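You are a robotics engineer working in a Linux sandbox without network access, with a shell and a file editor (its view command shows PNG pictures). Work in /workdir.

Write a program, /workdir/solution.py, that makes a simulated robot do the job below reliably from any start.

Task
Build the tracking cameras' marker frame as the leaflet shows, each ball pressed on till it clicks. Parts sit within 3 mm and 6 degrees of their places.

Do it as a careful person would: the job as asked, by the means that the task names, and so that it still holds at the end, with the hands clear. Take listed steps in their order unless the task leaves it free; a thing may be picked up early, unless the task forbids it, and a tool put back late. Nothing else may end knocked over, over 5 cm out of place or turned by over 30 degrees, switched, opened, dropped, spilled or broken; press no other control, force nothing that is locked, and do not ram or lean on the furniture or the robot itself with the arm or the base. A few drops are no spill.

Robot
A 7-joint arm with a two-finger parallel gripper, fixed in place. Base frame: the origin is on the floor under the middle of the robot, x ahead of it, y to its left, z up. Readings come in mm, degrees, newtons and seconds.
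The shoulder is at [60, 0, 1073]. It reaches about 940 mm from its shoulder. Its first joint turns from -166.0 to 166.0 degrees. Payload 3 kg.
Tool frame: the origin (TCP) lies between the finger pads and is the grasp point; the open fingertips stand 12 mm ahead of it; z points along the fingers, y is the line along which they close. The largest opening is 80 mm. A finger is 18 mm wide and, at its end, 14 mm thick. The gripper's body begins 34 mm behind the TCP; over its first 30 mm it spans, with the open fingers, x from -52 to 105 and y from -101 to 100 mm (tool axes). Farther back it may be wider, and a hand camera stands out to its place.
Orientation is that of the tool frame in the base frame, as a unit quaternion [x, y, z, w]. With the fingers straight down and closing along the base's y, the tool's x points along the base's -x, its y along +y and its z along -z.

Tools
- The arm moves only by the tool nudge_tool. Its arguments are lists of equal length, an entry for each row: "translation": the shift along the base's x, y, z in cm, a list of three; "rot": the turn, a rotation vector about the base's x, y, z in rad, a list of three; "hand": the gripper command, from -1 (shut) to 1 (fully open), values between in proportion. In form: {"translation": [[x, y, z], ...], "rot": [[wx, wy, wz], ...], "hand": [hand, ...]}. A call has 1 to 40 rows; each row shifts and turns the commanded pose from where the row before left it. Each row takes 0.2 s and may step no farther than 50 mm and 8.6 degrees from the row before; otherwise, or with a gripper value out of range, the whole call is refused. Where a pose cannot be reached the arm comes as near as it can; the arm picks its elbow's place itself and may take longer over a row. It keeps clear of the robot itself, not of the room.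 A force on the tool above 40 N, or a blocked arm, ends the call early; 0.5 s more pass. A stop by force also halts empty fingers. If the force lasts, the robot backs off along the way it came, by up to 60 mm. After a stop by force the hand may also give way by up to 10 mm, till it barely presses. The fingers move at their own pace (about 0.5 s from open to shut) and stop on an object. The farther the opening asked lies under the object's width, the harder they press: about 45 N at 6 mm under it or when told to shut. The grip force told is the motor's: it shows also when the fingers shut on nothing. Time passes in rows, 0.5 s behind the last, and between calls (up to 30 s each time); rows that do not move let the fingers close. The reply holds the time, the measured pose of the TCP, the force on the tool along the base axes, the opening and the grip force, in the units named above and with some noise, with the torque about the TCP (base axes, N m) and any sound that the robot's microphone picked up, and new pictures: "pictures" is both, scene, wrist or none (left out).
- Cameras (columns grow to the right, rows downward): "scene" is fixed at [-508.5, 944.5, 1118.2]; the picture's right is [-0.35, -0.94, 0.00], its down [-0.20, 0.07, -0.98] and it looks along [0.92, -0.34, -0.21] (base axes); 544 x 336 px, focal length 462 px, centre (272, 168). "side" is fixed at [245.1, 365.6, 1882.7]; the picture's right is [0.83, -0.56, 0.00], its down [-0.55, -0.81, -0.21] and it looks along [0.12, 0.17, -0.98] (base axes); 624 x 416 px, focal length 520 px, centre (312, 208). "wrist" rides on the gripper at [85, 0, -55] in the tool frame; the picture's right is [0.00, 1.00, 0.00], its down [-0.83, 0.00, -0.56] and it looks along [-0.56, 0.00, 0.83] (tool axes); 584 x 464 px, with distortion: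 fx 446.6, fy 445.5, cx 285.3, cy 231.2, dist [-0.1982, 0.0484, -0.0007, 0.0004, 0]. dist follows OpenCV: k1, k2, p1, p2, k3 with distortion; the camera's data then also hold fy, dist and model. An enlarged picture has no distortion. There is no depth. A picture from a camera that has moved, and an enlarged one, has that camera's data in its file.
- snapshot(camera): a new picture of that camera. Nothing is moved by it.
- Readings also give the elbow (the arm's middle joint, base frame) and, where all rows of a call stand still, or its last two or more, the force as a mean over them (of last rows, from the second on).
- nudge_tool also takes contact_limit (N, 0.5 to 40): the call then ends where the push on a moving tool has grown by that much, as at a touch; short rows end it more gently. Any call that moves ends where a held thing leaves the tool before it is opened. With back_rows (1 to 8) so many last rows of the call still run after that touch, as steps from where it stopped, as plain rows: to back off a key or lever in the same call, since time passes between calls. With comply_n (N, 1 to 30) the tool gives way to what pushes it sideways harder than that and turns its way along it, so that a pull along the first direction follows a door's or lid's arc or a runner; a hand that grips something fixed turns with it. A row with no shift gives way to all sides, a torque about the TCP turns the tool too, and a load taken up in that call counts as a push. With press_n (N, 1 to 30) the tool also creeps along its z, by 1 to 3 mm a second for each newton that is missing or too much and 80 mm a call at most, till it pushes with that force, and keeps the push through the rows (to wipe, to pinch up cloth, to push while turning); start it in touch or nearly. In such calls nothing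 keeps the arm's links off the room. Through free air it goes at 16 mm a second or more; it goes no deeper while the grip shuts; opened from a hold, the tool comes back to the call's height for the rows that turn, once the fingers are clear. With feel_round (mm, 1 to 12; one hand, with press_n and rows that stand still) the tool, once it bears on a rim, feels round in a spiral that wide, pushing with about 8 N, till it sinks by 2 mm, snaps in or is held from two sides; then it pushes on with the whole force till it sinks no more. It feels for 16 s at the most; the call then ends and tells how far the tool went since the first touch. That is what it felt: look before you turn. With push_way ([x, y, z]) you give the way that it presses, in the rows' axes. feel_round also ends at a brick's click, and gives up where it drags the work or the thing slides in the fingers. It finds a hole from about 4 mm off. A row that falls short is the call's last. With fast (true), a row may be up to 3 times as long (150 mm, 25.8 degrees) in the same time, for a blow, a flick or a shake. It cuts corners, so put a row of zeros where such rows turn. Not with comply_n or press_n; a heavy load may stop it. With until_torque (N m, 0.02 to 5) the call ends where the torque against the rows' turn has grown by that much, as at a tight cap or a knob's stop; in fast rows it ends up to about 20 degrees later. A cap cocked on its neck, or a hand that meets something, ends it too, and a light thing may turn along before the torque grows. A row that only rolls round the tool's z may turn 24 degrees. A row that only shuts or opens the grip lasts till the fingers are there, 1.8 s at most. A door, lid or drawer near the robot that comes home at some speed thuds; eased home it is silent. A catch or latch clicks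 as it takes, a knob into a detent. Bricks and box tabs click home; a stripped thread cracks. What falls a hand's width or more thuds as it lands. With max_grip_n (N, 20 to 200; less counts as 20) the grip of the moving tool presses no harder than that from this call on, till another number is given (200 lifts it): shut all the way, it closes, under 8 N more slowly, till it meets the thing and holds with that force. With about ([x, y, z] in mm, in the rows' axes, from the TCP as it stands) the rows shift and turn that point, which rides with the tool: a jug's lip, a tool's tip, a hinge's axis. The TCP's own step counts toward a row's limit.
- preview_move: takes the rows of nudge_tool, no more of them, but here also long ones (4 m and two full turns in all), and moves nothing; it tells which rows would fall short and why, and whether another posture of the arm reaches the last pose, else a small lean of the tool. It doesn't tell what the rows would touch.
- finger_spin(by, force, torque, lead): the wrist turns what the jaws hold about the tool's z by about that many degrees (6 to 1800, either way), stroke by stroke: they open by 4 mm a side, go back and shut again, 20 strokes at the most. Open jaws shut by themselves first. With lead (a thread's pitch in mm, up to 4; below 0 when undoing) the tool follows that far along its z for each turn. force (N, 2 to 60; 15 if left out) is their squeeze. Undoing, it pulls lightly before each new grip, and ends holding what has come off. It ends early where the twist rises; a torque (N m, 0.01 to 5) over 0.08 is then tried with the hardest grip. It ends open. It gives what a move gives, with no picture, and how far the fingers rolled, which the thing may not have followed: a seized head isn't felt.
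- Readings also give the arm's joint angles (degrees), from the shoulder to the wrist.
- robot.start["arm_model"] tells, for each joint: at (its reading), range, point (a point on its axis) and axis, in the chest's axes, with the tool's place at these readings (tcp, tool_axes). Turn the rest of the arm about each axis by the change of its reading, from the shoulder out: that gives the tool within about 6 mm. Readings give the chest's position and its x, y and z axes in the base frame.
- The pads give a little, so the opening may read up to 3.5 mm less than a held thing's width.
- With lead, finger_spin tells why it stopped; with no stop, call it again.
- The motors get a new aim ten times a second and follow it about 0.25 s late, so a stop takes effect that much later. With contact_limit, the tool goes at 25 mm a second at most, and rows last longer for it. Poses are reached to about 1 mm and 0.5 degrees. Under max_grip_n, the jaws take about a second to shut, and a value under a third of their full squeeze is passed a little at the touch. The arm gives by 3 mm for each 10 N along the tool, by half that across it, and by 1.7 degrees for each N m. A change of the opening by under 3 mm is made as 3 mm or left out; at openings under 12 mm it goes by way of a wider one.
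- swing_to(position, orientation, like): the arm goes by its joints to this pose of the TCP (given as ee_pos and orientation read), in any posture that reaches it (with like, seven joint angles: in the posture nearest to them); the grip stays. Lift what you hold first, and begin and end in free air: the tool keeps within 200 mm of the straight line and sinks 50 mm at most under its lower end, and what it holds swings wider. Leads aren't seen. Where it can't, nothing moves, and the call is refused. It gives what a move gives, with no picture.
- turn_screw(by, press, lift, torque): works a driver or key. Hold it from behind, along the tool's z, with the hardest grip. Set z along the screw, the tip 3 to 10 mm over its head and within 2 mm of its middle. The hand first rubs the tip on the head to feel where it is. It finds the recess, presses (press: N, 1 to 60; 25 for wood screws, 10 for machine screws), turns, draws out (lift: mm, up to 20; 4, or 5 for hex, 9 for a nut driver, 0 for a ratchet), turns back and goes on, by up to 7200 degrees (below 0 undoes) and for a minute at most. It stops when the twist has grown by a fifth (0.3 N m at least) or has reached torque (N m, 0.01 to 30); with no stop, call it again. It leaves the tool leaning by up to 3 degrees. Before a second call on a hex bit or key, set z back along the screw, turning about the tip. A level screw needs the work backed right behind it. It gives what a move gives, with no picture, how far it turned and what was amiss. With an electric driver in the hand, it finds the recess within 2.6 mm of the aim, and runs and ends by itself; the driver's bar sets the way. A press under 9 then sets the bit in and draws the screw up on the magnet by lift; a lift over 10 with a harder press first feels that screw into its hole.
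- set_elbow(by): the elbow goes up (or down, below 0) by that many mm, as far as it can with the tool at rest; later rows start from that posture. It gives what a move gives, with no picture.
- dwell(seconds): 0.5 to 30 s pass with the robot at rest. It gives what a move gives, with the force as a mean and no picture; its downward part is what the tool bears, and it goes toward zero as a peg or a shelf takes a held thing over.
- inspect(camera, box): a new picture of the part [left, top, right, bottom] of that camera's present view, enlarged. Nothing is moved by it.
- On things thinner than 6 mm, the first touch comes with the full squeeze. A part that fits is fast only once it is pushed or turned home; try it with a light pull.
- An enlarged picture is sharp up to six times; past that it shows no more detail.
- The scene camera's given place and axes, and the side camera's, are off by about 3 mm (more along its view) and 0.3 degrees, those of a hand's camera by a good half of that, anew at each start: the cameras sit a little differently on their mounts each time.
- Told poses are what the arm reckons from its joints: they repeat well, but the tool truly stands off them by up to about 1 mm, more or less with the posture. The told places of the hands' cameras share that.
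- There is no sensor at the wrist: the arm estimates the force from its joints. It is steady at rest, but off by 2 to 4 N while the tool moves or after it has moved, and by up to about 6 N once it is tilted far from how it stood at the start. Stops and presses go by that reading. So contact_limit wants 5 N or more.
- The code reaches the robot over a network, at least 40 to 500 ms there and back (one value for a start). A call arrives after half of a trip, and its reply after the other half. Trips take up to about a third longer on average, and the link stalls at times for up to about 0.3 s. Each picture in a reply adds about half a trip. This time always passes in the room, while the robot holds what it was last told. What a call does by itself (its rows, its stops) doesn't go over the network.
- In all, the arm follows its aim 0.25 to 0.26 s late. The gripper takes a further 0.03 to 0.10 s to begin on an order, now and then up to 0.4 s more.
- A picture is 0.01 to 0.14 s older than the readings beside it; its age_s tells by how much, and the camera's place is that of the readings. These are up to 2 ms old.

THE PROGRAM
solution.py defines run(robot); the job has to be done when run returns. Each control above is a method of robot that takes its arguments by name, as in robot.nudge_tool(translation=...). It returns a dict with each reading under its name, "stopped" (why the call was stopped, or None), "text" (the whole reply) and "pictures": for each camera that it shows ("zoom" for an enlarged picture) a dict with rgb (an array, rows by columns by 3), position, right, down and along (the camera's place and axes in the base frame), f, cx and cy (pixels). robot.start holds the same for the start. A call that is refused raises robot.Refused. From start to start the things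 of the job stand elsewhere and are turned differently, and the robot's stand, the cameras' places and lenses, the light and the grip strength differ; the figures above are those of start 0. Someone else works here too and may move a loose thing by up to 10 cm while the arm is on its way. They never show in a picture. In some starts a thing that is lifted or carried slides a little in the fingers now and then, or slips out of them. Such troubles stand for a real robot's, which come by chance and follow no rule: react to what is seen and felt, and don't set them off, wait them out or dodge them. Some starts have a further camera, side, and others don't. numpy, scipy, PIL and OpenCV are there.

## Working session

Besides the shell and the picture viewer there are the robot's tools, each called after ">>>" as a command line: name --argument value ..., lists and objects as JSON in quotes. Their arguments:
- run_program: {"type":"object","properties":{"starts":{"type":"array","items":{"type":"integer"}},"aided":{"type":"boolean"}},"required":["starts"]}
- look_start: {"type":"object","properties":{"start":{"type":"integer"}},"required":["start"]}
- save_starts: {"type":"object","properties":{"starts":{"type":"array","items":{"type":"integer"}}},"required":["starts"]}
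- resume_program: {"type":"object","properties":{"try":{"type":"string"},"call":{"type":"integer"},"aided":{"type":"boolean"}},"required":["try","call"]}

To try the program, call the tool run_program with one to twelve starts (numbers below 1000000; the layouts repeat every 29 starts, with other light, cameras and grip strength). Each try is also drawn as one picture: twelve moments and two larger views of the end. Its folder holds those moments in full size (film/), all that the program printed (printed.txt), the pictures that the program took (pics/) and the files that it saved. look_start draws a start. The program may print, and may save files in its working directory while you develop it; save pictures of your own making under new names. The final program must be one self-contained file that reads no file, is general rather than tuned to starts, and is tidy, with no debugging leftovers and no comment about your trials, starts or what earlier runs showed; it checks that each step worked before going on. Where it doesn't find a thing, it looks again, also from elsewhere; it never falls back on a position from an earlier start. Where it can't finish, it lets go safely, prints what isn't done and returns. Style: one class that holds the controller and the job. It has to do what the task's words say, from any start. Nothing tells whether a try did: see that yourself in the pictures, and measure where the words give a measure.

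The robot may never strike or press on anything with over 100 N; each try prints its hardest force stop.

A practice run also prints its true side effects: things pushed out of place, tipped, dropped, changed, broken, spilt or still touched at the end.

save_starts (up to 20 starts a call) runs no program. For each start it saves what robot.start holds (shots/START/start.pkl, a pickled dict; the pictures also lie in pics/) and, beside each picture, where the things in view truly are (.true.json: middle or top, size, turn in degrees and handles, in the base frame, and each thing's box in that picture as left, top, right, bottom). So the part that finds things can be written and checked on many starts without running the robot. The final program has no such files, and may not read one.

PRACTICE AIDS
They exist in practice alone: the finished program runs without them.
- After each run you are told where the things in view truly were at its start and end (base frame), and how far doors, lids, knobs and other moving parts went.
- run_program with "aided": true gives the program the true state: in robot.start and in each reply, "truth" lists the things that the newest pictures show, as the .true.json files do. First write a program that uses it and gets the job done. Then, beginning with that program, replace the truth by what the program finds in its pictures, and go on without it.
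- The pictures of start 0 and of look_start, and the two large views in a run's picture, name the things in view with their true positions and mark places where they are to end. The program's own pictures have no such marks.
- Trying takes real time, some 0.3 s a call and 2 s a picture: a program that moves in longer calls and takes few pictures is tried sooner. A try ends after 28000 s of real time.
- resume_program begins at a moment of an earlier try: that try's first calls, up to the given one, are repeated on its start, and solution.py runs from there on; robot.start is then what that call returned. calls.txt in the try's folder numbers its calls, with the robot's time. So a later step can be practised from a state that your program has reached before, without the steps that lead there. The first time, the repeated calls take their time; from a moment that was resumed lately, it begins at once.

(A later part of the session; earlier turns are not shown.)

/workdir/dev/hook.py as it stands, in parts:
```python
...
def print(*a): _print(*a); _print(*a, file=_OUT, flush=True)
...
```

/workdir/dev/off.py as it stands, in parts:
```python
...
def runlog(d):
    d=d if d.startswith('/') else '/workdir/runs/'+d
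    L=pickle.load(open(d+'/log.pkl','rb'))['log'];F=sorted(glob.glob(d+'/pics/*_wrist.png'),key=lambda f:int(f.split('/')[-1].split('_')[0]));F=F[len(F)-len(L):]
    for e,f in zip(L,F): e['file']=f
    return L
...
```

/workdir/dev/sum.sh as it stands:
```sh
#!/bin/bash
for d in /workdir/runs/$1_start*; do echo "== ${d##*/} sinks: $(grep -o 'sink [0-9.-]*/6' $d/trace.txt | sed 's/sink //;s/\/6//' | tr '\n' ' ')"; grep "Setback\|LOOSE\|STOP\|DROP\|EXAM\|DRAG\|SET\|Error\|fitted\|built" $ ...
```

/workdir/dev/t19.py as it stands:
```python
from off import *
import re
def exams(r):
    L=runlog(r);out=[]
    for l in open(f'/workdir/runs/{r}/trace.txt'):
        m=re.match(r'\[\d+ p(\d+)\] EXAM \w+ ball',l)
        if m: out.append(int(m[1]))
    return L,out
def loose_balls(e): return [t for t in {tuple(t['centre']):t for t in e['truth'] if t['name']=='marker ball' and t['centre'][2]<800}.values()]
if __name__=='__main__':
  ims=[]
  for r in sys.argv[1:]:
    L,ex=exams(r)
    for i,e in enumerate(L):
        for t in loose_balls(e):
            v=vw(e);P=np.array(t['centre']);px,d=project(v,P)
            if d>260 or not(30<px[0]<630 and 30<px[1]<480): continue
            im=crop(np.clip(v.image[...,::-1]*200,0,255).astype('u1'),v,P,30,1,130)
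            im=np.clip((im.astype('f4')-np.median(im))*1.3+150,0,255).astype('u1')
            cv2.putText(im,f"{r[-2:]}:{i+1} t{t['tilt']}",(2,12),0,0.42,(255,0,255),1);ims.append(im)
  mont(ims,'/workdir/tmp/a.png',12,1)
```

>>> run_program --starts '[0,6,28]' --aided true

```text
start 0: the program ran to its end; ended at 723 s after 533 calls; force stops 0; side effects: mk green ball on the floor; picture: runs/023_start0/film.png
truly, at the start (base frame, mm): corner block middle [337.0, 597.0, 784.0], turned -24.0 degrees; red arm middle [214.0, 697.0, 784.0], turned -82.0 degrees; green arm middle [396.0, 721.0, 784.0], turned -33.0 degrees; green post middle [530.0, 498.0, 823.0], turned -61.0 degrees; blue post middle [557.0, 450.0, 838.0], turned -61.0 degrees; red post middle [641.0, 303.0, 805.0], turned -98.0 degrees; marker ball middle [531.0, 373.0, 811.0], turned -61.0 degrees; marker ball middle [504.0, 421.0, 811.0], turned -61.0 degrees; marker ball middle [477.0, 469.0, 811.0], turned -61.0 degrees
truly, at the end (base frame, mm): corner block middle [338.0, 577.0, 784.0], turned 4.0 degrees; red arm middle [445.0, 585.0, 784.0], turned 5.0 degrees; green arm middle [332.0, 664.0, 784.0], turned 94.0 degrees; green post middle [329.0, 714.0, 821.0], turned -56.0 degrees; blue post middle [339.0, 577.0, 836.0], turned 4.0 degrees; red post middle [514.0, 591.0, 809.0], turned -78.0 degrees; marker ball middle [238.0, 374.0, 11.0], turned 6.0 degrees; marker ball middle [504.0, 421.0, 811.0], turned -61.0 degrees; marker ball middle [477.0, 469.0, 811.0], turned -61.0 degrees
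Setback: the first ball has left the fingers.
Setback: the first ball cannot be made out.
Setback: the first ball cannot be made out.
Setback: not in sight: first ball.
Setback: the first ball cannot be made out.
Setback: the first ball cannot be made out.
Setback: the first ball cannot be made out.
Setback: the first ball cannot be made out.
Setback: not in sight: first ball.
Setback: not in sight: first ball.
Setback: the first ball cannot be made out.
Setback: not in sight: first ball.
Not fitted: first ball, second ball, third ball.
cpu 170

start 6: the program ran to its end; ended at 1346 s after 656 calls; force stops 0; side effects: none; picture: runs/023_start6/film.png
truly, at the start (base frame, mm): corner block middle [753.0, 325.0, 784.0], turned 95.0 degrees; red arm middle [753.0, 530.0, 784.0], turned -107.0 degrees; green arm middle [894.0, 303.0, 784.0], turned -73.0 degrees; green post middle [769.0, 65.0, 823.0], turned -73.0 degrees; blue post middle [785.0, 12.0, 838.0], turned -73.0 degrees; red post middle [851.0, 144.0, 805.0], turned 56.0 degrees; marker ball middle [743.0, -57.0, 811.0], turned -73.0 degrees; marker ball middle [728.0, -5.0, 811.0], turned -73.0 degrees; marker ball middle [712.0, 48.0, 811.0], turned -73.0 degrees
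truly, at the end (base frame, mm): corner block middle [802.0, 204.0, 784.0], turned 125.0 degrees; red arm middle [729.0, 418.0, 784.0], turned -79.0 degrees; green arm middle [783.0, 396.0, 784.0], turned -72.0 degrees; green post middle [769.0, 65.0, 823.0], turned -73.0 degrees; blue post middle [785.0, 12.0, 838.0], turned -73.0 degrees; red post middle [851.0, 144.0, 805.0], turned 56.0 degrees; marker ball middle [743.0, -57.0, 811.0], turned -73.0 degrees; marker ball middle [728.0, -5.0, 811.0], turned -73.0 degrees; marker ball middle [712.0, 48.0, 811.0], turned -73.0 degrees
Setback: the green arm cannot be reached.
Setback: the red arm has left the fingers.
Setback: the red arm has left the fingers.
Setback: the green arm cannot be reached.
Setback: the green arm cannot be reached.
Setback: the green arm cannot be reached.
Setback: the green arm cannot be reached.
Setback: the green arm cannot be reached.
Setback: the green arm cannot be reached.
Setback: the green arm cannot be reached.
Setback: the green arm cannot be reached.
Setback: the green arm cannot be reached.
Not fitted: red arm, green arm, blue post, green post, red post, first ball, second ball, third ball.
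cpu 336

start 28: the program ran to its end; ended at 986 s after 685 calls; force stops 0; side effects: none; picture: runs/023_start28/film.png
truly, at the start (base frame, mm): corner block middle [295.0, 480.0, 784.0], turned -34.0 degrees; red arm middle [130.0, 715.0, 784.0], turned -178.0 degrees; green arm middle [289.0, 641.0, 784.0], turned 143.0 degrees; green post middle [562.0, 316.0, 823.0], turned -60.0 degrees; blue post middle [589.0, 268.0, 838.0], turned -60.0 degrees; red post middle [485.0, 513.0, 805.0], turned -112.0 degrees; marker ball middle [564.0, 191.0, 811.0], turned -60.0 degrees; marker ball middle [537.0, 238.0, 811.0], turned -60.0 degrees; marker ball middle [509.0, 286.0, 811.0], turned -60.0 degrees; marker holder middle [563.0, 253.0, 788.0], turned -60.0 degrees
truly, at the end (base frame, mm): corner block middle [294.0, 480.0, 784.0], turned -34.0 degrees; red arm middle [383.0, 421.0, 784.0], turned -34.0 degrees; green arm middle [343.0, 553.0, 784.0], turned 56.0 degrees; green post middle [371.0, 593.0, 821.0], turned -19.0 degrees; blue post middle [295.0, 479.0, 836.0], turned -34.0 degrees; red post middle [441.0, 382.0, 809.0], turned -101.0 degrees; marker ball middle [371.0, 593.0, 874.0], turned -43.0 degrees; marker ball middle [295.0, 479.0, 904.0], turned -77.0 degrees; marker ball middle [441.0, 382.0, 849.0], turned -43.0 degrees; marker holder middle [563.0, 253.0, 788.0], turned -60.0 degrees; charging plug middle [524.0, 648.0, 778.0], turned 141.0 degrees
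Setback: the first ball has left the fingers.
Setback: the first ball cannot be made out.
Setback: the hand was stopped on its way.
Setback: the second ball has left the fingers.
Setback: the third ball has left the fingers.
The frame is built.
cpu 177
```

```bash
cd /workdir && dev/sum.sh 023 130 30 | grep -v "has left"
```

```text
== 023_start0 sinks: 6.3 7.1 6.7 7.2 6.2 
[181 p34]    grip green arm d [ 0.29  0.32 -4.1 ] [ 0.03 -0.51 -0.33] tcp [65.81 -0.52 20.23] LOOSE
[377 p57] DROP first ball at [441.12 415.58 823.5 ] from (array([529., 374., 816.]), 369.7) ['mean force: [-0.38, -0.67, 0.87]', '
Setback: the first ball cannot be made out.
Setback: the first ball cannot be made out.
Setback: not in sight: first ball.
Setback: the first ball cannot be made out.
Setback: the first ball cannot be made out.
Setback: the first ball cannot be made out.
Setback: the first ball cannot be made out.
Setback: not in sight: first ball.
Setback: not in sight: first ball.
Setback: the first ball cannot be made out.
Setback: not in sight: first ball.
Not fitted: first ball, second ball, third ball.
== 023_start28 sinks: 6.4 7.5 6.8 7.0 6.9 6.6 6.7 6.5 
[70 p22] DRAG green arm
[184 p34] SET [309.84 596.43 774.92] False
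[445 p66] DROP first ball at [384.5  317.6  812.78] from (array([536., 238., 816.]), 436.9) ['mean force: [1.18, -1.13, 0.79]'] ['
Setback: the first ball cannot be made out.
[531 p88] EXAM first ball [406.86 261.73 786.72] yaw -135 tilt 79 cpu 5 TRUE ((407.0, 262.0, 785.0), -47.0, 79)
[561 p90]    STOP None None [1.2, -1.3, -0.2] [ 0.93 -1.19 -3.32] ['out of reach, approached as far as the arm can: row 38 (row 38
[566 p90]    STOP None None [1.1, 0.0, 0.2] [-12.87  12.91  24.68] ['out of reach, approached as far as the arm can: row 20 (row 2
Setback: the hand was stopped on its way.
[571 p90]    STOP None None [0.7, 0.3, 0.4] [-117.94 -119.72  -13.28] ['out of reach, approached as far as the arm can: row 4 (row
[583 p91]    grip first ball d [-0.49 -0.66 -1.5 ] [-1.5   0.73 -0.  ] tcp [-4.27  0.73 21.77] LOOSE
[593 p91] SET [583.13 425.23 774.92] False
[638 p102] EXAM first ball [587.63 428.39 790.35] yaw -0 tilt 0 cpu 5 TRUE ((587.0, 428.0, 789.0), 76.0, 0)
[710 p110] DROP second ball at [508.24 456.62 800.87] from (array([564., 191., 816.]), 699.6) ['mean force: [0.27, -0.34, 1.03]'] 
[754 p121] EXAM second ball [560.06 499.88 786.74] yaw -115 tilt 79 cpu 4 TRUE ((560.0, 500.0, 785.0), -20.0, 79)
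[792 p124] SET [566.46 513.66 774.92] False
[846 p132] DROP third ball at [484.73 324.69 814.5 ] from (array([509., 286., 816.]), 839.8) ['mean force: [1.13, -1.78, 0.88]'] [
[893 p143] EXAM third ball [532.71 390.94 786.8 ] yaw -66 tilt 79 cpu 5 TRUE ((533.0, 391.0, 785.0), -172.0, 79)
[925 p146]    grip third ball d [-3.39  0.16 -1.6 ] [ 1.51  9.71 -0.27] tcp [-5.85  0.42 20.19] LOOSE
[936 p146] SET [637.09 217.99 796.4 ] False
The frame is built.
== 023_start6 sinks: 
[125 p25] DRAG red arm
[176 p34] DRAG green arm
[334 p49] SET [786.43 383.87 775.16] False
Setback: the green arm cannot be reached.
[412 p60] SET [783.85 384.6  775.16] False
[443 p63] SET [783.39 385.41 775.16] False
[474 p66] SET [783.46 386.09 775.16] False
[507 p69] SET [782.9  387.11 775.16] False
[538 p72] SET [782.88 388.12 775.16] False
[569 p75] SET [782.71 388.27 775.16] False
[601 p78] SET [782.96 389.23 775.16] False
[645 p81] SET [702.97 590.21 775.16] False
[658 p83] DROP red arm at [702.98 589.63 812.74] from (array([710., 464., 791.]), 654.4) ['stopped in row 1: the held thing left t
[722 p94] EXAM red arm [710.51 504.91 785.12] yaw -78 tilt 0 cpu 4 TRUE ((711.0, 505.0, 784.0), -78.0, 0)
[745 p96] DROP red arm at [694.31 585.66 796.58] from (array([720., 461., 790.]), 742.5) ['stopped in row 5: the held thing left t
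[810 p107] EXAM red arm [710.44 503.83 785.36] yaw -79 tilt 0 cpu 5 TRUE ((711.0, 504.0, 784.0), -79.0, 0)
[852 p110] SET [734.06 545.22 775.16] False
[852 p110] DRAG red arm
[904 p119] DRAG green arm
Setback: the green arm cannot be reached.
Setback: the green arm cannot be reached.
Setback: the green arm cannot be reached.
Setback: the green arm cannot be reached.
Setback: the green arm cannot be reached.
Setback: the green arm cannot be reached.
Setback: the green arm cannot be reached.
Setback: the green arm cannot be reached.
Setback: the green arm cannot be reached.
```

```bash
cd /workdir && sed -n '/531 p88/,/593 p91/p' runs/023_start28/trace.txt | cut -c1-420; grep -n "swing_to" runs/023_start28/calls.txt | sed -n 1,3p | cut -c1-300; grep -i "refus" runs/023_start28/calls.txt | cut -c1-400 | head; cd dev;  python - <<'E'
from t19 import *
L=runlog('023_start0')
for i in range(57,72): print(i+1,[(t['centre'],t['tilt']) for t in loose_balls(L[i])],end=' ')
E
echo; grep -v "   " ../runs/023_start6/trace.txt | cut -c1-165 | sed -n 3,34p
```

```text
[531 p88] EXAM first ball [406.86 261.73 786.72] yaw -135 tilt 79 cpu 5 TRUE ((407.0, 262.0, 785.0), -47.0, 79)
[531 p88] PARK ('first ball',) (False,) cost 1.4 cpu 1.2 grip [-4.45  0.   19.36] tilt 52 [417.66 272.41] -135 -> [417.66 292.41] 15
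[531 p88] TAKE ('first ball',) () cost 1.4 cpu 0.0 grip [-4.45  0.   19.36] tilt 52 [417.66 272.41] -135 -> [417.66 292.41] 15
[543 p89]    loc first ball 1 d [ 1.66 19.31  7.33] 4.61 sup 0.84 z 8.61
[547 p90]    loc first ball 2 d [0.59 1.67 0.89] -0.93 sup 0.84 z 8.21
[550 p90]    width 22.9 F [0.1, 0.4, -0.3] q [ -70  -47  112  150  117   52 -119]
[561 p90]    STOP None None [1.2, -1.3, -0.2] [ 0.93 -1.19 -3.32] ['out of reach, approached as far as the arm can: row 38 (row 38: joint 6 at its end (1 is at the shoulder); short by 4.0 mm and 5.0 degrees)']
[561 p90]    rows False 38 z 37/55 dq [-103.  -76.  120.   10.  138.  -70.  -84.]
[566 p90]    STOP None None [1.1, 0.0, 0.2] [-12.87  12.91  24.68] ['out of reach, approached as far as the arm can: row 20 (row 20: joint 6 at its end (1 is at the shoulder); short by 4.0 mm and 1.0 degrees)']
[566 p90]    rows False 19 z 140/192 dq [-101.  -67.  114.   12.  132.  -71.  -89.]
[566 p90]    swing False [413.17 291.89 825.22] [  45.   14.    0.  149. -136.   38.  -21.] [ -57.  -53.  114.  161.   -4.  -33. -110.]
Setback: the hand was stopped on its way.
[569 p90] PARK ('first ball',) (np.False_,) cost 0.7 cpu 0.8 grip [ 0.  0. 19.] tilt 10 [403.13 305.23] 117 -> [583.13 425.23] 117
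[571 p90]    STOP None None [0.7, 0.3, 0.4] [-117.94 -119.72  -13.28] ['out of reach, approached as far as the arm can: row 4 (row 4: joint 6 at its end (1 is at the shoulder); short by 17.0 mm and 3.0 degrees)']
[571 p90]    rows False 25 z 75/109 dq [ -84.  -95.  114.   64.  -69.  -93. -147.]
[583 p90]    rows True 19 z 265/360 dq [-147.  -98.  138.   -1.   26.   22.   -4.]
[583 p90]    swing True [584.61 420.96 825.22] [28. 44. -0. 96. 66. 59. 42.] [-119.  -54.  138.   95.   92.   82.   38.]
[583 p91]    grip first ball d [-0.49 -0.66 -1.5 ] [-1.5   0.73 -0.  ] tcp [-4.27  0.73 21.77] LOOSE
[589 p91]    sink 4.7/12.0 lag 1.4 F [-1.4, 0.8, 2.1] drift [-0.1  0. ]
[593 p91] SET [583.13 425.23 774.92] False
1:1 2.5 s swing_to
3:3 3.9 s swing_to
5:5 5.3 s swing_to
58 [([238.0, 374.0, 11.0], 79)] 59 [([238.0, 374.0, 11.0], 79)] 60 [([238.0, 374.0, 11.0], 79)] 61 [([238.0, 374.0, 11.0], 79)] 62 [([238.0, 374.0, 11.0], 79)] 63 [([238.0, 374.0, 11.0], 79)] 64 [([238.0, 374.0, 11.0], 79)] 65 [([238.0, 374.0, 11.0], 79)] 66 [([238.0, 374.0, 11.0], 79)] 67 [([238.0, 374.0, 11.0], 79)] 68 [([238.0, 374.0, 11.0], 79)] 69 [([238.0, 374.0, 11.0], 79)] 70 [([238.0, 374.0, 11.0], 79)] 71 [([238.0, 374.0, 11.0], 79)] 72 [([238.0, 374.0, 11.0], 79)] 
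[81 p22] SITE () () cost 22.6 cpu 12.0 grip [25.46 25.46 15.  ] tilt 0 [751.3  324.25] 94 -> [811.3  224.25] 124
[81 p22] TAKE ('block',) () cost 22.6 cpu 0.0 grip [25.46 25.46 15.  ] tilt 0 [751.3  324.25] 94 -> [811.3  224.25] 124
[125 p25] PARK ('red arm',) (False,) cost inf cpu 0.4 grip [32.  0. 16.] tilt -10 [726.55 451.34] 72 -> [686.55 471.34] -48
[125 p25] DRAG red arm
[125 p25] TAKE ('red arm',) () cost 1.1 cpu 0.0 grip [83.12 -0.21 33.6 ] tilt 35 [726.55 451.34] 72 -> [695.9  377.44] 72
[176 p34] SURVEY cpu 3.1 table 775.2 ll963,485,0 hh755,4,-0 bb807,224,-1 ra704,402,-0 ga873,363,-0 bp783,13,6 gp767,66,6 rp849,144,-0 fb710,49,22 sb725,-4,22 tb741,-
[176 p34] SITE () () cost 15.8 cpu 12.4 grip [25.46 25.46 15.  ] tilt 0 [807.43 224.06] 125 -> [807.43 224.06] 125
[176 p34] PARK ('green arm',) (False,) cost inf cpu 0.5 grip [32.  0. 16.] tilt -10 [872.94 362.77] -73 -> [672.94 202.77] 87
[176 p34] DRAG green arm
[176 p34] TAKE ('green arm',) () cost 2.6 cpu 0.0 grip [63.01  0.24 33.6 ] tilt 35 [872.94 362.77] -73 -> [811.68 414.22] -73
[244 p43] SURVEY cpu 3.5 table 775.2 ll968,488,0 hh754,4,-0 bb808,224,-1 ra746,544,-0 ga826,407,-0 bp784,12,6 gp768,67,6 rp849,144,-0 fb710,49,22 sb726,-5,22 tb741,-
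[244 p43] SITE () () cost 21.0 cpu 14.9 grip [25.46 25.46 15.  ] tilt 0 [807.54 223.9 ] 125 -> [807.54 243.9 ] 125
[244 p43] TAKE ('block',) () cost 21.0 cpu 0.0 grip [25.46 25.46 15.  ] tilt 0 [807.54 223.9 ] 125 -> [807.54 243.9 ] 125
[334 p49] SET [786.43 383.87 775.16] False
[334 p49] PARK ('green arm',) (False,) cost inf cpu 0.4 grip [32.  0. 16.] tilt -10 [826.13 407.34] -72 -> [766.13 167.34] -52
Setback: the green arm cannot be reached.
[360 p57] SURVEY cpu 3.1 table 775.2 ll965,487,0 hh755,4,-0 bb804,243,-1 ra784,385,0 ga826,407,-0 bp784,12,6 gp768,67,6 rp849,144,-0 fb710,49,22 sb726,-4,22 tb741,-5
[360 p57] SITE () () cost 16.4 cpu 12.5 grip [25.46 25.46 15.  ] tilt 0 [803.67 242.62] 124 -> [803.67 242.62] 124
[360 p57] PARK ('red arm',) (False,) cost 8.2 cpu 0.3 grip [79.2  0.  16. ] tilt 10 [783.85 384.6 ] 133 -> [783.85 384.6 ] 133
[360 p57] TAKE ('red arm',) () cost 8.2 cpu 0.0 grip [79.2  0.  16. ] tilt 10 [783.85 384.6 ] 133 -> [783.85 384.6 ] 133
[412 p60] SET [783.85 384.6  775.16] False
[412 p60] PARK ('red arm',) (False,) cost 8.4 cpu 0.3 grip [79.2  0.  16. ] tilt 22 [783.39 385.41] 133 -> [783.39 385.41] 133
[412 p60] TAKE ('red arm',) () cost 8.4 cpu 0.0 grip [79.2  0.  16. ] tilt 22 [783.39 385.41] 133 -> [783.39 385.41] 133
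[443 p63] SET [783.39 385.41 775.16] False
[443 p63] PARK ('red arm',) (False,) cost 8.4 cpu 0.3 grip [79.2  0.  16. ] tilt 22 [783.46 386.09] 133 -> [783.46 386.09] 133
[443 p63] TAKE ('red arm',) () cost 8.4 cpu 0.0 grip [79.2  0.  16. ] tilt 22 [783.46 386.09] 133 -> [783.46 386.09] 133
[474 p66] SET [783.46 386.09 775.16] False
[474 p66] PARK ('red arm',) (False,) cost 8.6 cpu 0.4 grip [79.2  0.  16. ] tilt 10 [782.9  387.11] 133 -> [782.9  387.11] 133
[474 p66] TAKE ('red arm',) () cost 8.6 cpu 0.0 grip [79.2  0.  16. ] tilt 10 [782.9  387.11] 133 -> [782.9  387.11] 133
[507 p69] SET [782.9  387.11 775.16] False
[507 p69] PARK ('red arm',) (False,) cost 8.8 cpu 0.3 grip [79.2  0.  16. ] tilt 22 [782.88 388.12] 133 -> [782.88 388.12] 133
[507 p69] TAKE ('red arm',) () cost 8.8 cpu 0.0 grip [79.2  0.  16. ] tilt 22 [782.88 388.12] 133 -> [782.88 388.12] 133
```

```bash
cd /workdir; ls; ls dev runs | head -100; wc -l src/*.py; cat build.sh
```

```text
__pycache__
build.sh
dev
mont.py
ov.py
pics
plan.py
runs
shots
solution.py
src
start0
tmp
dev:
e1.py
e2.py
e3.py
e4.py
e5.py
e6.py
e7.py
e8.py
ed.py
hook.py
k1.py
lib0.py
lib1.py
m1.py
mkstates.py
mock.py
off.py
pio.py
sh.py
sum.sh
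t1.py
t10.py
t11.py
t12.py
t13.py
t14.py
t15.py
t16.py
t17.py
t18.py
t19.py
t2.py
t20.py
t21.py
t22.py
t3.py
t4.py
t5.py
t6.py
t7.py
t8.py
t9.py

runs:
003_start2
004_start28
005_start24
006_start8
007_start1
008_start1
009_start1
010_start6
012_start16
013_start0
013_start1
013_start10
013_start13
013_start14
013_start19
013_start21
013_start23
013_start27
013_start28
013_start4
013_start6
014_start1
015_start1
016_start1
016_start10
016_start23
017_start12
017_start2
017_start20
017_start26
017_start3
017_start5
017_start7
017_start9
018_start0
019_start0
020_start2
020_start23
021_start1
021_start10
021_start20
021_start5
022_start12
022_start26
023_start0
023_start28
023_start6
  168 src/a_head.py
  222 src/b_vision.py
  242 src/c_survey.py
  110 src/d_kin.py
  135 src/e_parts.py
  764 src/f_job.py
 1641 total
#!/bin/bash
cd /workdir; cat src/[a-f]_*.py > solution.py
[ "$1" = final ] || cat dev/hook.py >> solution.py
[ "$1" = drop ] && echo "FORCE = {${2:-*POST_LENGTH, BALLS[0]}}" >> solution.py
python -m py_compile solution.py && wc -l solution.py
```

```bash
cd /workdir; cat src/a_head.py src/d_kin.py src/e_parts.py
```

```text
"""Builds the tracking cameras' marker frame as its leaflet shows.

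Lengths are in mm, angles in degrees; poses are 4 x 4 matrices in the base frame.
A part's origin lies on its underside: in the middle, or for an arm at the tip of
its dovetail, with x running to its hole.
"""
from collections import namedtuple

import cv2
import numpy as np
from scipy.ndimage import maximum_filter1d
from scipy.spatial import ConvexHull
from scipy.spatial.transform import Rotation

UP = np.array([0.0, 0.0, 1.0])
FLAT = np.array([1.0, 1.0, 0.0])

Piece = namedtuple("Piece", "points planes tone")
View = namedtuple("View", "image valid camera focal centre")


def unit(v):
    return v / np.linalg.norm(v, axis=-1, keepdims=True)


def dot(a, b):
    return (a * b).sum(-1, keepdims=True)


def wrap(angle):
    return (angle + 180.0) % 360.0 - 180.0


def heading(angle):
    a = np.radians(angle)
    return np.stack([np.cos(a), np.sin(a), 0.0 * a], -1)


def make_pose(position=(0, 0, 0), turn=(0, 0, 0)):
    """A pose from a position and a rotation vector."""
    pose = np.eye(4)
    pose[:3, :3] = cv2.Rodrigues(np.radians(np.array(turn, float)))[0]
    pose[:3, 3] = position
    return pose


def level(position, yaw=0.0):
    return make_pose(position, (0, 0, yaw))


def hand_pose(position, yaw, tilt=0.0):
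    """Fingers down, the camera towards yaw and raised by tilt."""
    return level(position, yaw) @ make_pose(turn=(180, 0, 0)) @ make_pose(turn=(0, tilt, 0))


def shifted(pose, shift):
    return make_pose(shift) @ pose


def place(pose, points):
    return np.asarray(points, float) @ pose[:3, :3].T + pose[:3, 3]


def yaw_of(pose):
    return np.degrees(np.arctan2(-pose[0, 1], pose[1, 1]))


def tilt_of(pose):
    return np.degrees(np.arccos(np.clip(pose[2, 2], -1, 1)))


def is_lying(pose):
    return tilt_of(pose) > 40


def turn_between(a, b):
    return Rotation.from_matrix(b[:3, :3] @ a[:3, :3].T).as_rotvec(degrees=True)


def lattice(*axes):
    return np.stack(np.meshgrid(*axes, indexing="ij"), -1).reshape(-1, len(axes)).astype(float)


def solid(points, tone=None):
    planes = np.unique(ConvexHull(points).equations.round(4), axis=0)
    return Piece(np.asarray(points, float), planes, tone)


def ring(radius, height, x=0.0, y=0.0):
    return radius * heading(np.arange(0, 360, 7.5)) + [x, y, height]


def turned(profile, tone=None):
    return solid(np.vstack([ring(radius, height) for radius, height in profile]), tone)


def bar(sections, height, tone, bevel=0.3):
    """A bevelled bar along x, from its sections (x, half width) at both ends."""
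    (x0, w0), (x1, w1) = sections
    return solid([(x, side * w, z)
                  for z, cut in ((0, bevel), (bevel, 0), (height - bevel, 0), (height, bevel))
                  for x, w in ((x0 + cut, w0 - cut), (x1 - cut, w1 - cut))
                  for side in (-1, 1)], tone)


def mark(radius, x, y, height, tone):
    return Piece(ring(radius, height, x, y), None, tone)


THICKNESS = 20.0
HOLDER_HEIGHT = 22.0
SPIGOT = 16.0
STUD = 6.0
BALL_CENTRE = 18.5
ARM_LENGTH = {"red arm": 166.0, "green arm": 126.0}
POST_LENGTH = {"blue post": 117.0, "green post": 87.0, "red post": 62.0}
BALLS = ("first ball", "second ball", "third ball")
HOLE_FROM_END = 14.0
# The tilt of a part that lies on its side. A ball may also rest with its collar in the air.
LYING = {**dict.fromkeys(POST_LENGTH, 90.0), **dict.fromkeys(BALLS, 79.0)}
BALL_TILTS = (79.0, 115.0, 150.0)


def arm_model(name):
    length, tone = ARM_LENGTH[name], name.split()[0]
    return [bar([(0, 12.0), (17, 6.7)], THICKNESS, tone), bar([(17, 13), (length, 13)], THICKNESS, tone),
            mark(6.4, length - HOLE_FROM_END, 0, THICKNESS, "not " + tone)]


def post_model(name):
    top = POST_LENGTH[name] - STUD
    return [turned([(8.4, SPIGOT - 0.3), (8.4, top - 1), (7.4, top)], name.split()[0]),
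            turned([(6, 0), (6, SPIGOT)]), turned([(3, top), (3, top + STUD)])]


def ball_model():
    profile = [(12.5 * np.cos(a), BALL_CENTRE + 12.5 * np.sin(a)) for a in np.radians(np.arange(-85, 90, 10))]
    return [turned(profile, "grey"), turned([(7.2, 0), (7.2, 7.2)], "dark")]


MODELS = {
    "block": [bar([(-40, 40), (40, 40)], THICKNESS, "dark"), mark(6.4, 0, 0, THICKNESS, "hole"),
              mark(6, 28, -25, THICKNESS, "red"), mark(6, -25, 28, THICKNESS, "green")],
    "holder": [bar([(-80, 55), (80, 55)], HOLDER_HEIGHT, "wood"), mark(6.4, 55, 30, HOLDER_HEIGHT, "hole")],
    "leaflet": [solid(lattice((-210, 210), (0, 310), (-3, 0)))],
    **{name: arm_model(name) for name in ARM_LENGTH},
    **{name: post_model(name) for name in POST_LENGTH},
    **{name: ball_model() for name in BALLS},
}

# Weights of R, G and B that come out higher on a piece than around it.
TONES = {"red": (1, -0.5, -0.5), "green": (-0.5, 1, -0.5), "blue": (-0.5, -0.5, 1),
         "wood": (1, 0, -1), "dark": (-0.25, -0.25, -0.25), "hole": (-0.33, -0.33, -0.33)}
TONES.update({"not " + tone: tuple(-w for w in weights) for tone, weights in TONES.items()})

FINGER = np.vstack([lattice((-9.5, 9.5), (0, 14), (-9, 12)), lattice((-11, 11), (16, 27), (-34, -26))])

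BOUNDS = {name: np.array([f(np.vstack([piece.points for piece in pieces]), 0) for f in (np.min, np.max)])
          for name, pieces in MODELS.items()}


def middle_of(name, pose):
    return place(pose, BOUNDS[name].mean(0))


def corners_of(name, pose):
    return place(pose, lattice(*BOUNDS[name].T))


UPPER_ARM, FOREARM, ELBOW_OFFSET, WRIST_OFFSET, HAND_LENGTH = 316.0, 384.0, 82.5, 88.0, 207.0
JOINT_LOW = np.array([-100.0, -94.0, -150.0, 30.0, -150.0, 12.0, -198.0])
JOINT_HIGH = np.array([100.0, 94.0, 150.0, 165.0, 150.0, 165.0, 108.0])
WRIST_LINK = np.array([[(40.0, -95.0, -265.0), (142.0, 95.0, -158.0)]])
SWIVELS = np.array([0.0, -20.0, 20.0, -38.0, 38.0, -55.0, 55.0])


def joint_angles(tools, shoulder, swivels):
    """The joint angles for each tool pose and each swivel of the elbow, and the reach to spare."""
    def angle(a, b, axis):
        return np.arctan2(dot(np.cross(a, b), axis), dot(a, b))

    upper, lower = np.hypot(UPPER_ARM, ELBOW_OFFSET), np.hypot(FOREARM, ELBOW_OFFSET)
    crank = np.arctan2(ELBOW_OFFSET, [UPPER_ARM, FOREARM])
    swivels = np.radians(swivels)[:, None]
    x, z = tools[:, None, :3, 0], tools[:, None, :3, 2]
    flange = tools[:, None, :3, 3] - HAND_LENGTH * z - shoulder
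    offset = unit(flange * FLAT - dot(flange * FLAT, z) * z)
    for _ in range(10):
        wrist = flange - WRIST_OFFSET * offset
        span = np.sqrt(dot(wrist, wrist))
        out = wrist / span
        lift = unit(UP - out[..., 2:] * out)
        lift = lift * np.cos(swivels) + np.cross(out, lift) * np.sin(swivels)
        bend = np.arccos(np.clip((span ** 2 - upper ** 2 - lower ** 2) / (2 * upper * lower), -1, 1))
        rise = np.arctan2(lower * np.sin(bend), upper + lower * np.cos(bend)) + crank[0]
        elbow = bend + crank.sum()
        forearm = out * np.cos(rise - elbow) + lift * np.sin(rise - elbow)
        wanted = unit(forearm - dot(forearm, z) * z)
        settled = np.linalg.norm(wanted - offset, axis=-1) < 0.03
        offset = unit(offset + wanted + 1e-9)
    arm, hinge = out * np.cos(rise) + lift * np.sin(rise), np.cross(lift, out)
    ahead = np.where(dot(arm * FLAT, out) < 0, -1.0, 1.0)
    base = np.arctan2(ahead * arm[..., 1:2], ahead * arm[..., :1])
    joints = np.degrees(np.concatenate([
        base, ahead * np.arccos(arm[..., 2:]), angle(heading(np.degrees(base[..., 0]) + 90), hinge, arm), elbow,
        angle(hinge, np.cross(forearm, z), forearm), np.arccos(dot(forearm, z)), angle(-offset, x, z)], -1))
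    joints[..., 6] = wrap(joints[..., 6] + 45) - 45
    return joints, np.where(settled, upper + lower - span[..., 0], -1.0)


def postures(tools, shoulder, swivels=SWIVELS):
    """The easiest posture for each tool pose, and its strain: inf where there is none."""
    joints, spare = joint_angles(np.reshape(tools, (-1, 4, 4)), shoulder, swivels)
    room = np.minimum(joints - JOINT_LOW, JOINT_HIGH - joints)
    strain = ((swivels / 45) ** 2 + (np.maximum(1 - room[..., 5:] / 20, 0) ** 2).sum(-1)
              + 1.5 * np.maximum(1 - spare / 45, 0) ** 2)
    strain = np.where((room.min(-1) > 0) & (spare > 5), strain, np.inf)
    return joints[np.arange(len(joints)), strain.argmin(1)], strain.min(1)


def tool_poses(joints, model, chest):
    """The tool's poses for rows of joint angles."""
    poses = np.tile(make_pose(chest), (len(joints), 1, 1))
    for axis, point, turns in zip(model["axis"], np.array(model["point"]), (joints - model["at"]).T):
        link = np.tile(np.eye(4), (len(joints), 1, 1))
        link[:, :3, :3] = Rotation.from_rotvec(np.outer(turns, unit(np.array(axis))), degrees=True).as_matrix()
        link[:, :3, 3] = point - link[:, :3, :3] @ point
        poses = poses @ link
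    tool = make_pose(model["tcp"])
    tool[:3, :3] = Rotation.from_matrix(np.transpose(model["tool_axes"])).as_matrix()
    return poses @ tool


def between(a, b, step):
    """At most 40 poses that lead straight from a to b."""
    shift, turn = b[:3, 3] - a[:3, 3], turn_between(a, b)
    count = min(int(max(np.linalg.norm(shift) / step, np.linalg.norm(turn) / min(step / 2, 7.5))) + 1, 40)
    return [make_pose(a[:3, 3] + t * shift, t * turn) @ shifted(a, -a[:3, 3]) for t in np.arange(1, count + 1) / count]


def hand_boxes(opening):
    """Boxes round the fingers, the gripper, its camera and the wrist, in the tool frame."""
    half = opening / 2
    return np.array([
        [(-9.5, half, -9), (9.5, half + 14.5, 12)], [(-9.5, -half - 14.5, -9), (9.5, -half, 12)],
        [(-11, half + 2, -34), (11, half + 27, -9)], [(-11, -half - 27, -34), (11, -half - 2, -9)],
        [(-24, -102, -65), (24, 102, -34)], [(-31, -102, -110), (31, 102, -65)], [(-53, -19, -85), (-24, 19, -44)],
        [(74, -26, -86), (111, 26, -50)], [(31, -15, -100), (80, 15, -70)], [(-48, -93, -260), (48, 85, -110)]])


def cloud(name):
    """Points on and in a part, for telling what touches it."""
    spacing = 20 if name == "leaflet" else 11
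    return lattice(*(np.linspace(low, high, int((high - low) / spacing) + 2) for low, high in BOUNDS[name].T))


CLOUDS = {name: cloud(name) for name in MODELS}


def gaps(frames, boxes, points):
    """For each frame, the distance from its boxes to the nearest of the points."""
    nearest = np.full(len(frames), np.inf)
    middle = points.mean(0)
    reach = np.linalg.norm(np.abs(boxes).max(1), axis=1).max() + np.linalg.norm(points - middle, axis=1).max() + 40
    close = np.flatnonzero(np.linalg.norm(frames[:, :3, 3] - middle, axis=1) < reach)
    for rows in np.array_split(close, len(close) // 300 + 1):
        local = ((points - frames[rows, None, :3, 3]) @ frames[rows, :3, :3]).astype(np.float32)
        for low, high in boxes.astype(np.float32):
            outside = np.maximum(np.maximum(low - local, local - high), 0)
            nearest[rows] = np.minimum(nearest[rows], np.einsum("npk,npk->np", outside, outside).min(1, initial=np.inf))
    return np.sqrt(nearest)


def lowest(frames, boxes):
    """For each frame, the height of the lowest corner of its boxes."""
    corners = np.vstack([lattice(*box.T) for box in boxes])
    return (frames[:, 2, :3] @ corners.T).min(1) + frames[:, 2, 3]



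Kind = namedtuple("Kind", "width opening depth firm loose slips")
Plan = namedtuple("Plan", "cost grip way")

# Each part with the one that carries it, in the leaflet's order.
BASES = {"red arm": "block", "green arm": "block",
         "blue post": "block", "green post": "green arm", "red post": "red arm",
         **dict(zip(BALLS, POST_LENGTH))}
SEATS = {"red arm": level((24.3, 0, 0)), "green arm": level((0, 24.3, 0), 90),
         **{post: level((ARM_LENGTH.get(BASES[post], HOLE_FROM_END) - HOLE_FROM_END, 0, THICKNESS - SPIGOT))
            for post in POST_LENGTH},
         **{ball: level((0, 0, POST_LENGTH[BASES[ball]] - STUD)) for ball in BALLS}}
HOLDER_SLOTS = {"post": [(x, y, HOLDER_HEIGHT - SPIGOT) for x in (-55, 0, 55) for y in (-30, 30)],
                "ball": [(x, y, HOLDER_HEIGHT) for x in (-55, 0, 55) for y in (-30, 30)]}
HOLDER_SPOTS = [*lattice((-67, -27, 0, 27, 67), (-45, 45), [HOLDER_HEIGHT]), *lattice((-67, 67), [0], [HOLDER_HEIGHT])]

# firm and loose: how far a part may be off in the fingers, as taken and once it has moved in them.
# slips: the slides, rolls and pitches from which a part that has moved is sought.
KINDS = {
    "block": Kind(width=46, opening=62, depth=0, firm=None, loose=None, slips=None),
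    "arm": Kind(width=26, opening=44, depth=THICKNESS, firm=(1, 1, 0, 0, 0, 1), loose=(1, 1, 3, 0.5, 5, 1),
                slips=lattice(range(0, 13, 3), [0], (-8, 0, 8))),
    "post": Kind(width=17, opening=32, depth=SPIGOT, firm=(1, 1, 0, 0.3, 0.1, 0), loose=(0.3, 1, 3, 0.3, 0.1, 0),
                 slips=lattice(range(0, 19, 3), [0], [0])),
    "ball": Kind(width=23, opening=40, depth=STUD, firm=(1, 0.6, 0, 2, 0.1, 0), loose=(0.7, 0.4, 2, 6, 4, 0),
                 slips=[(slide, 4.6 * side * slide, pitch) for slide, side, pitch in lattice((1, 3, 5), (-1, 0, 1), (-9, 0, 9))]),
}
MARGINS = {"leaflet": 14.0, "red post": 7.0}
BLOCKED = 6.0
CLEARANCE = 26.0

# Where a part is tried beside the aim, one after the other, till it goes in.
OFFSETS = [(0, 0), (0, 0), (0.7, 0), (0.3, 0.5), (0.3, -0.5), (-0.7, 0), (1.4, 0), (0.5, 1.0), (0.5, -1.0),
           (-0.6, 0.7), (-0.6, -0.7), (-1.4, 0), (2.1, 0)]


def kind_of(name):
    return name.split()[-1]


def is_round(name):
    return kind_of(name) in ("post", "ball")


def play_of(name, pose):
    """How far a part's turn on the table is sought beside the expected one."""
    return 0 if is_round(name) and not is_lying(pose) else 20 if name in BALLS else 4


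def opening_for(name, pose):
    """How wide the fingers open for a part: wider for a ball on its side, which may still be rolling."""
    return KINDS[kind_of(name)].opening + 12 * (name in BALLS and is_lying(pose))


def footprint(name):
    return CLOUDS[name][CLOUDS[name][:, 2] == 0][::2]


def place_all(poses, points):
    return points @ np.swapaxes(poses[..., :3, :3], -1, -2) + poses[..., None, :3, 3]


def levels(rows, height):
    """Level poses from rows of x, y and yaw."""
    poses = np.tile(level((0, 0, height)), (len(rows), 1, 1))
    poses[:, :2, 3], poses[:, :3, 0], poses[:, :3, 1] = rows[:, :2], heading(rows[:, 2]), heading(rows[:, 2] + 90)
    return poses


def slide_way(start, goal, count):
    first = np.array([*start[:2, 3], yaw_of(start)])
    change = np.array([*(goal - start)[:2, 3], wrap(yaw_of(goal) - first[2])])
    return levels(np.linspace(first, first + change, count), start[2, 3])


def spun(name, pose):
    """The poses of a part that cannot be told from the given one."""
    return pose @ levels(lattice([0], [0], np.arange(0, 360, 360 if play_of(name, pose) else 15)), 0)


def grips_of(name, pose=np.eye(4), anyhow=False):
    """The tool's poses on a part, and their costs. Unless anyhow, they suit fitting it or standing it up."""
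    if name == "block":
        options = [(hand_pose(36 * heading(45) + 15 * UP, yaw, tilt), tilt / 30) for yaw in (45, 225) for tilt in (0, 18)]
    elif name in ARM_LENGTH:
        stations = np.linspace(32, ARM_LENGTH[name] - 16, 6) if anyhow else (42, 54, 66)
        options = [(hand_pose((x, 0, 16), yaw, tilt), abs(x - 60) / 60 + abs(tilt - 10) / 40)
                   for x in stations for yaw in (180, 0)[:1 + anyhow] for tilt in (-10, 0, 10, 22)]
    elif is_lying(pose):
        rest, top = resting(name, 0, tilt_of(pose) if name in BALLS else LYING[name]), BOUNDS[name][1, 2]
        stations = [BALL_CENTRE] if name in BALLS else np.linspace(top - 16, 24 if anyhow else top * 0.65, 4)
        asides = (-5, 0, 5) if name in BALLS and anyhow else [0]
        yaws = range(0, 360, 10 if name in BALLS else 180) if anyhow else [0]
        options = [(np.linalg.inv(rest) @ hand_pose(place(rest, z * UP) * FLAT + aside * heading(yaw) + 17 * UP, yaw, tilt),
                    (stations[0] - z) / 150 + abs(aside) / 8 + abs(np.sin(np.radians(yaw))) + abs(tilt + 21 - 31 * anyhow) / 30)
                   for z in stations for aside in asides for yaw in yaws
                   for tilt in ((-22, -5, 10, 27, 42) if anyhow else (-27, -21, -14, -6, 2))]
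    else:
        height = POST_LENGTH[name] - 20 if name in POST_LENGTH else BALL_CENTRE + 0.5
        options = [(hand_pose((0, 0, height), 0, tilt), abs(tilt - 10) / 25) for tilt in (0, 10, 20, 30)]
    return tuple(map(np.array, zip(*options)))


def presses_of(name, pose, bearing):
    """The poses of the shut fingers on the back of an arm or of a lying post, in its frame, and their costs."""
    length = np.ptp(BOUNDS[name], axis=0).max()
    if name in ARM_LENGTH:
        options = [((station * length, 0, THICKNESS), bearing + turn, tilt, 3 * abs(station - 0.5))
                   for station, turn, tilt in lattice((0.25, 0.5, 0.75), (-25, -5, 15), (20, 35))]
    else:
        options = [((-8.4, aside, station * length), yaw_of(pose) + turn, tilt, 3 * abs(station - 0.55) + abs(aside) / 5)
                   for station, aside, turn, tilt in lattice((0.35, 0.55, 0.75), (-5, 0, 5), range(0, 360, 30), (0, 18, 38))
                   if tilt == 0 or abs(heading(turn)[0]) > 0.8]
    tools = [hand_pose(place(pose, spot), yaw, tilt) @ make_pose((8, 0, -11) if tilt else (0, 0, -12))
             for spot, yaw, tilt, _ in options]
    return np.linalg.inv(pose) @ tools, np.array([option[-1] for option in options])


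def clouds_of(parts, *left_out):
    return {name: place(pose, CLOUDS[name]) for name, pose in parts.items() if name not in left_out}


def completed(parts):
    """The parts as they will stand once the frame is built on the block."""
    parts = dict(parts)
    for name, base in BASES.items():
        parts[name] = parts[base] @ SEATS[name]
    return parts


def swept(frames, boxes):
    """Points that fill the boxes in all of the frames."""
    points = np.vstack([lattice(*(np.linspace(a, b, int((b - a) / 15) + 2) for a, b in box.T)) for box in boxes])
    return np.unique(np.rint(np.vstack([place(frame, points) for frame in frames]) / 12), axis=0) * 12
```

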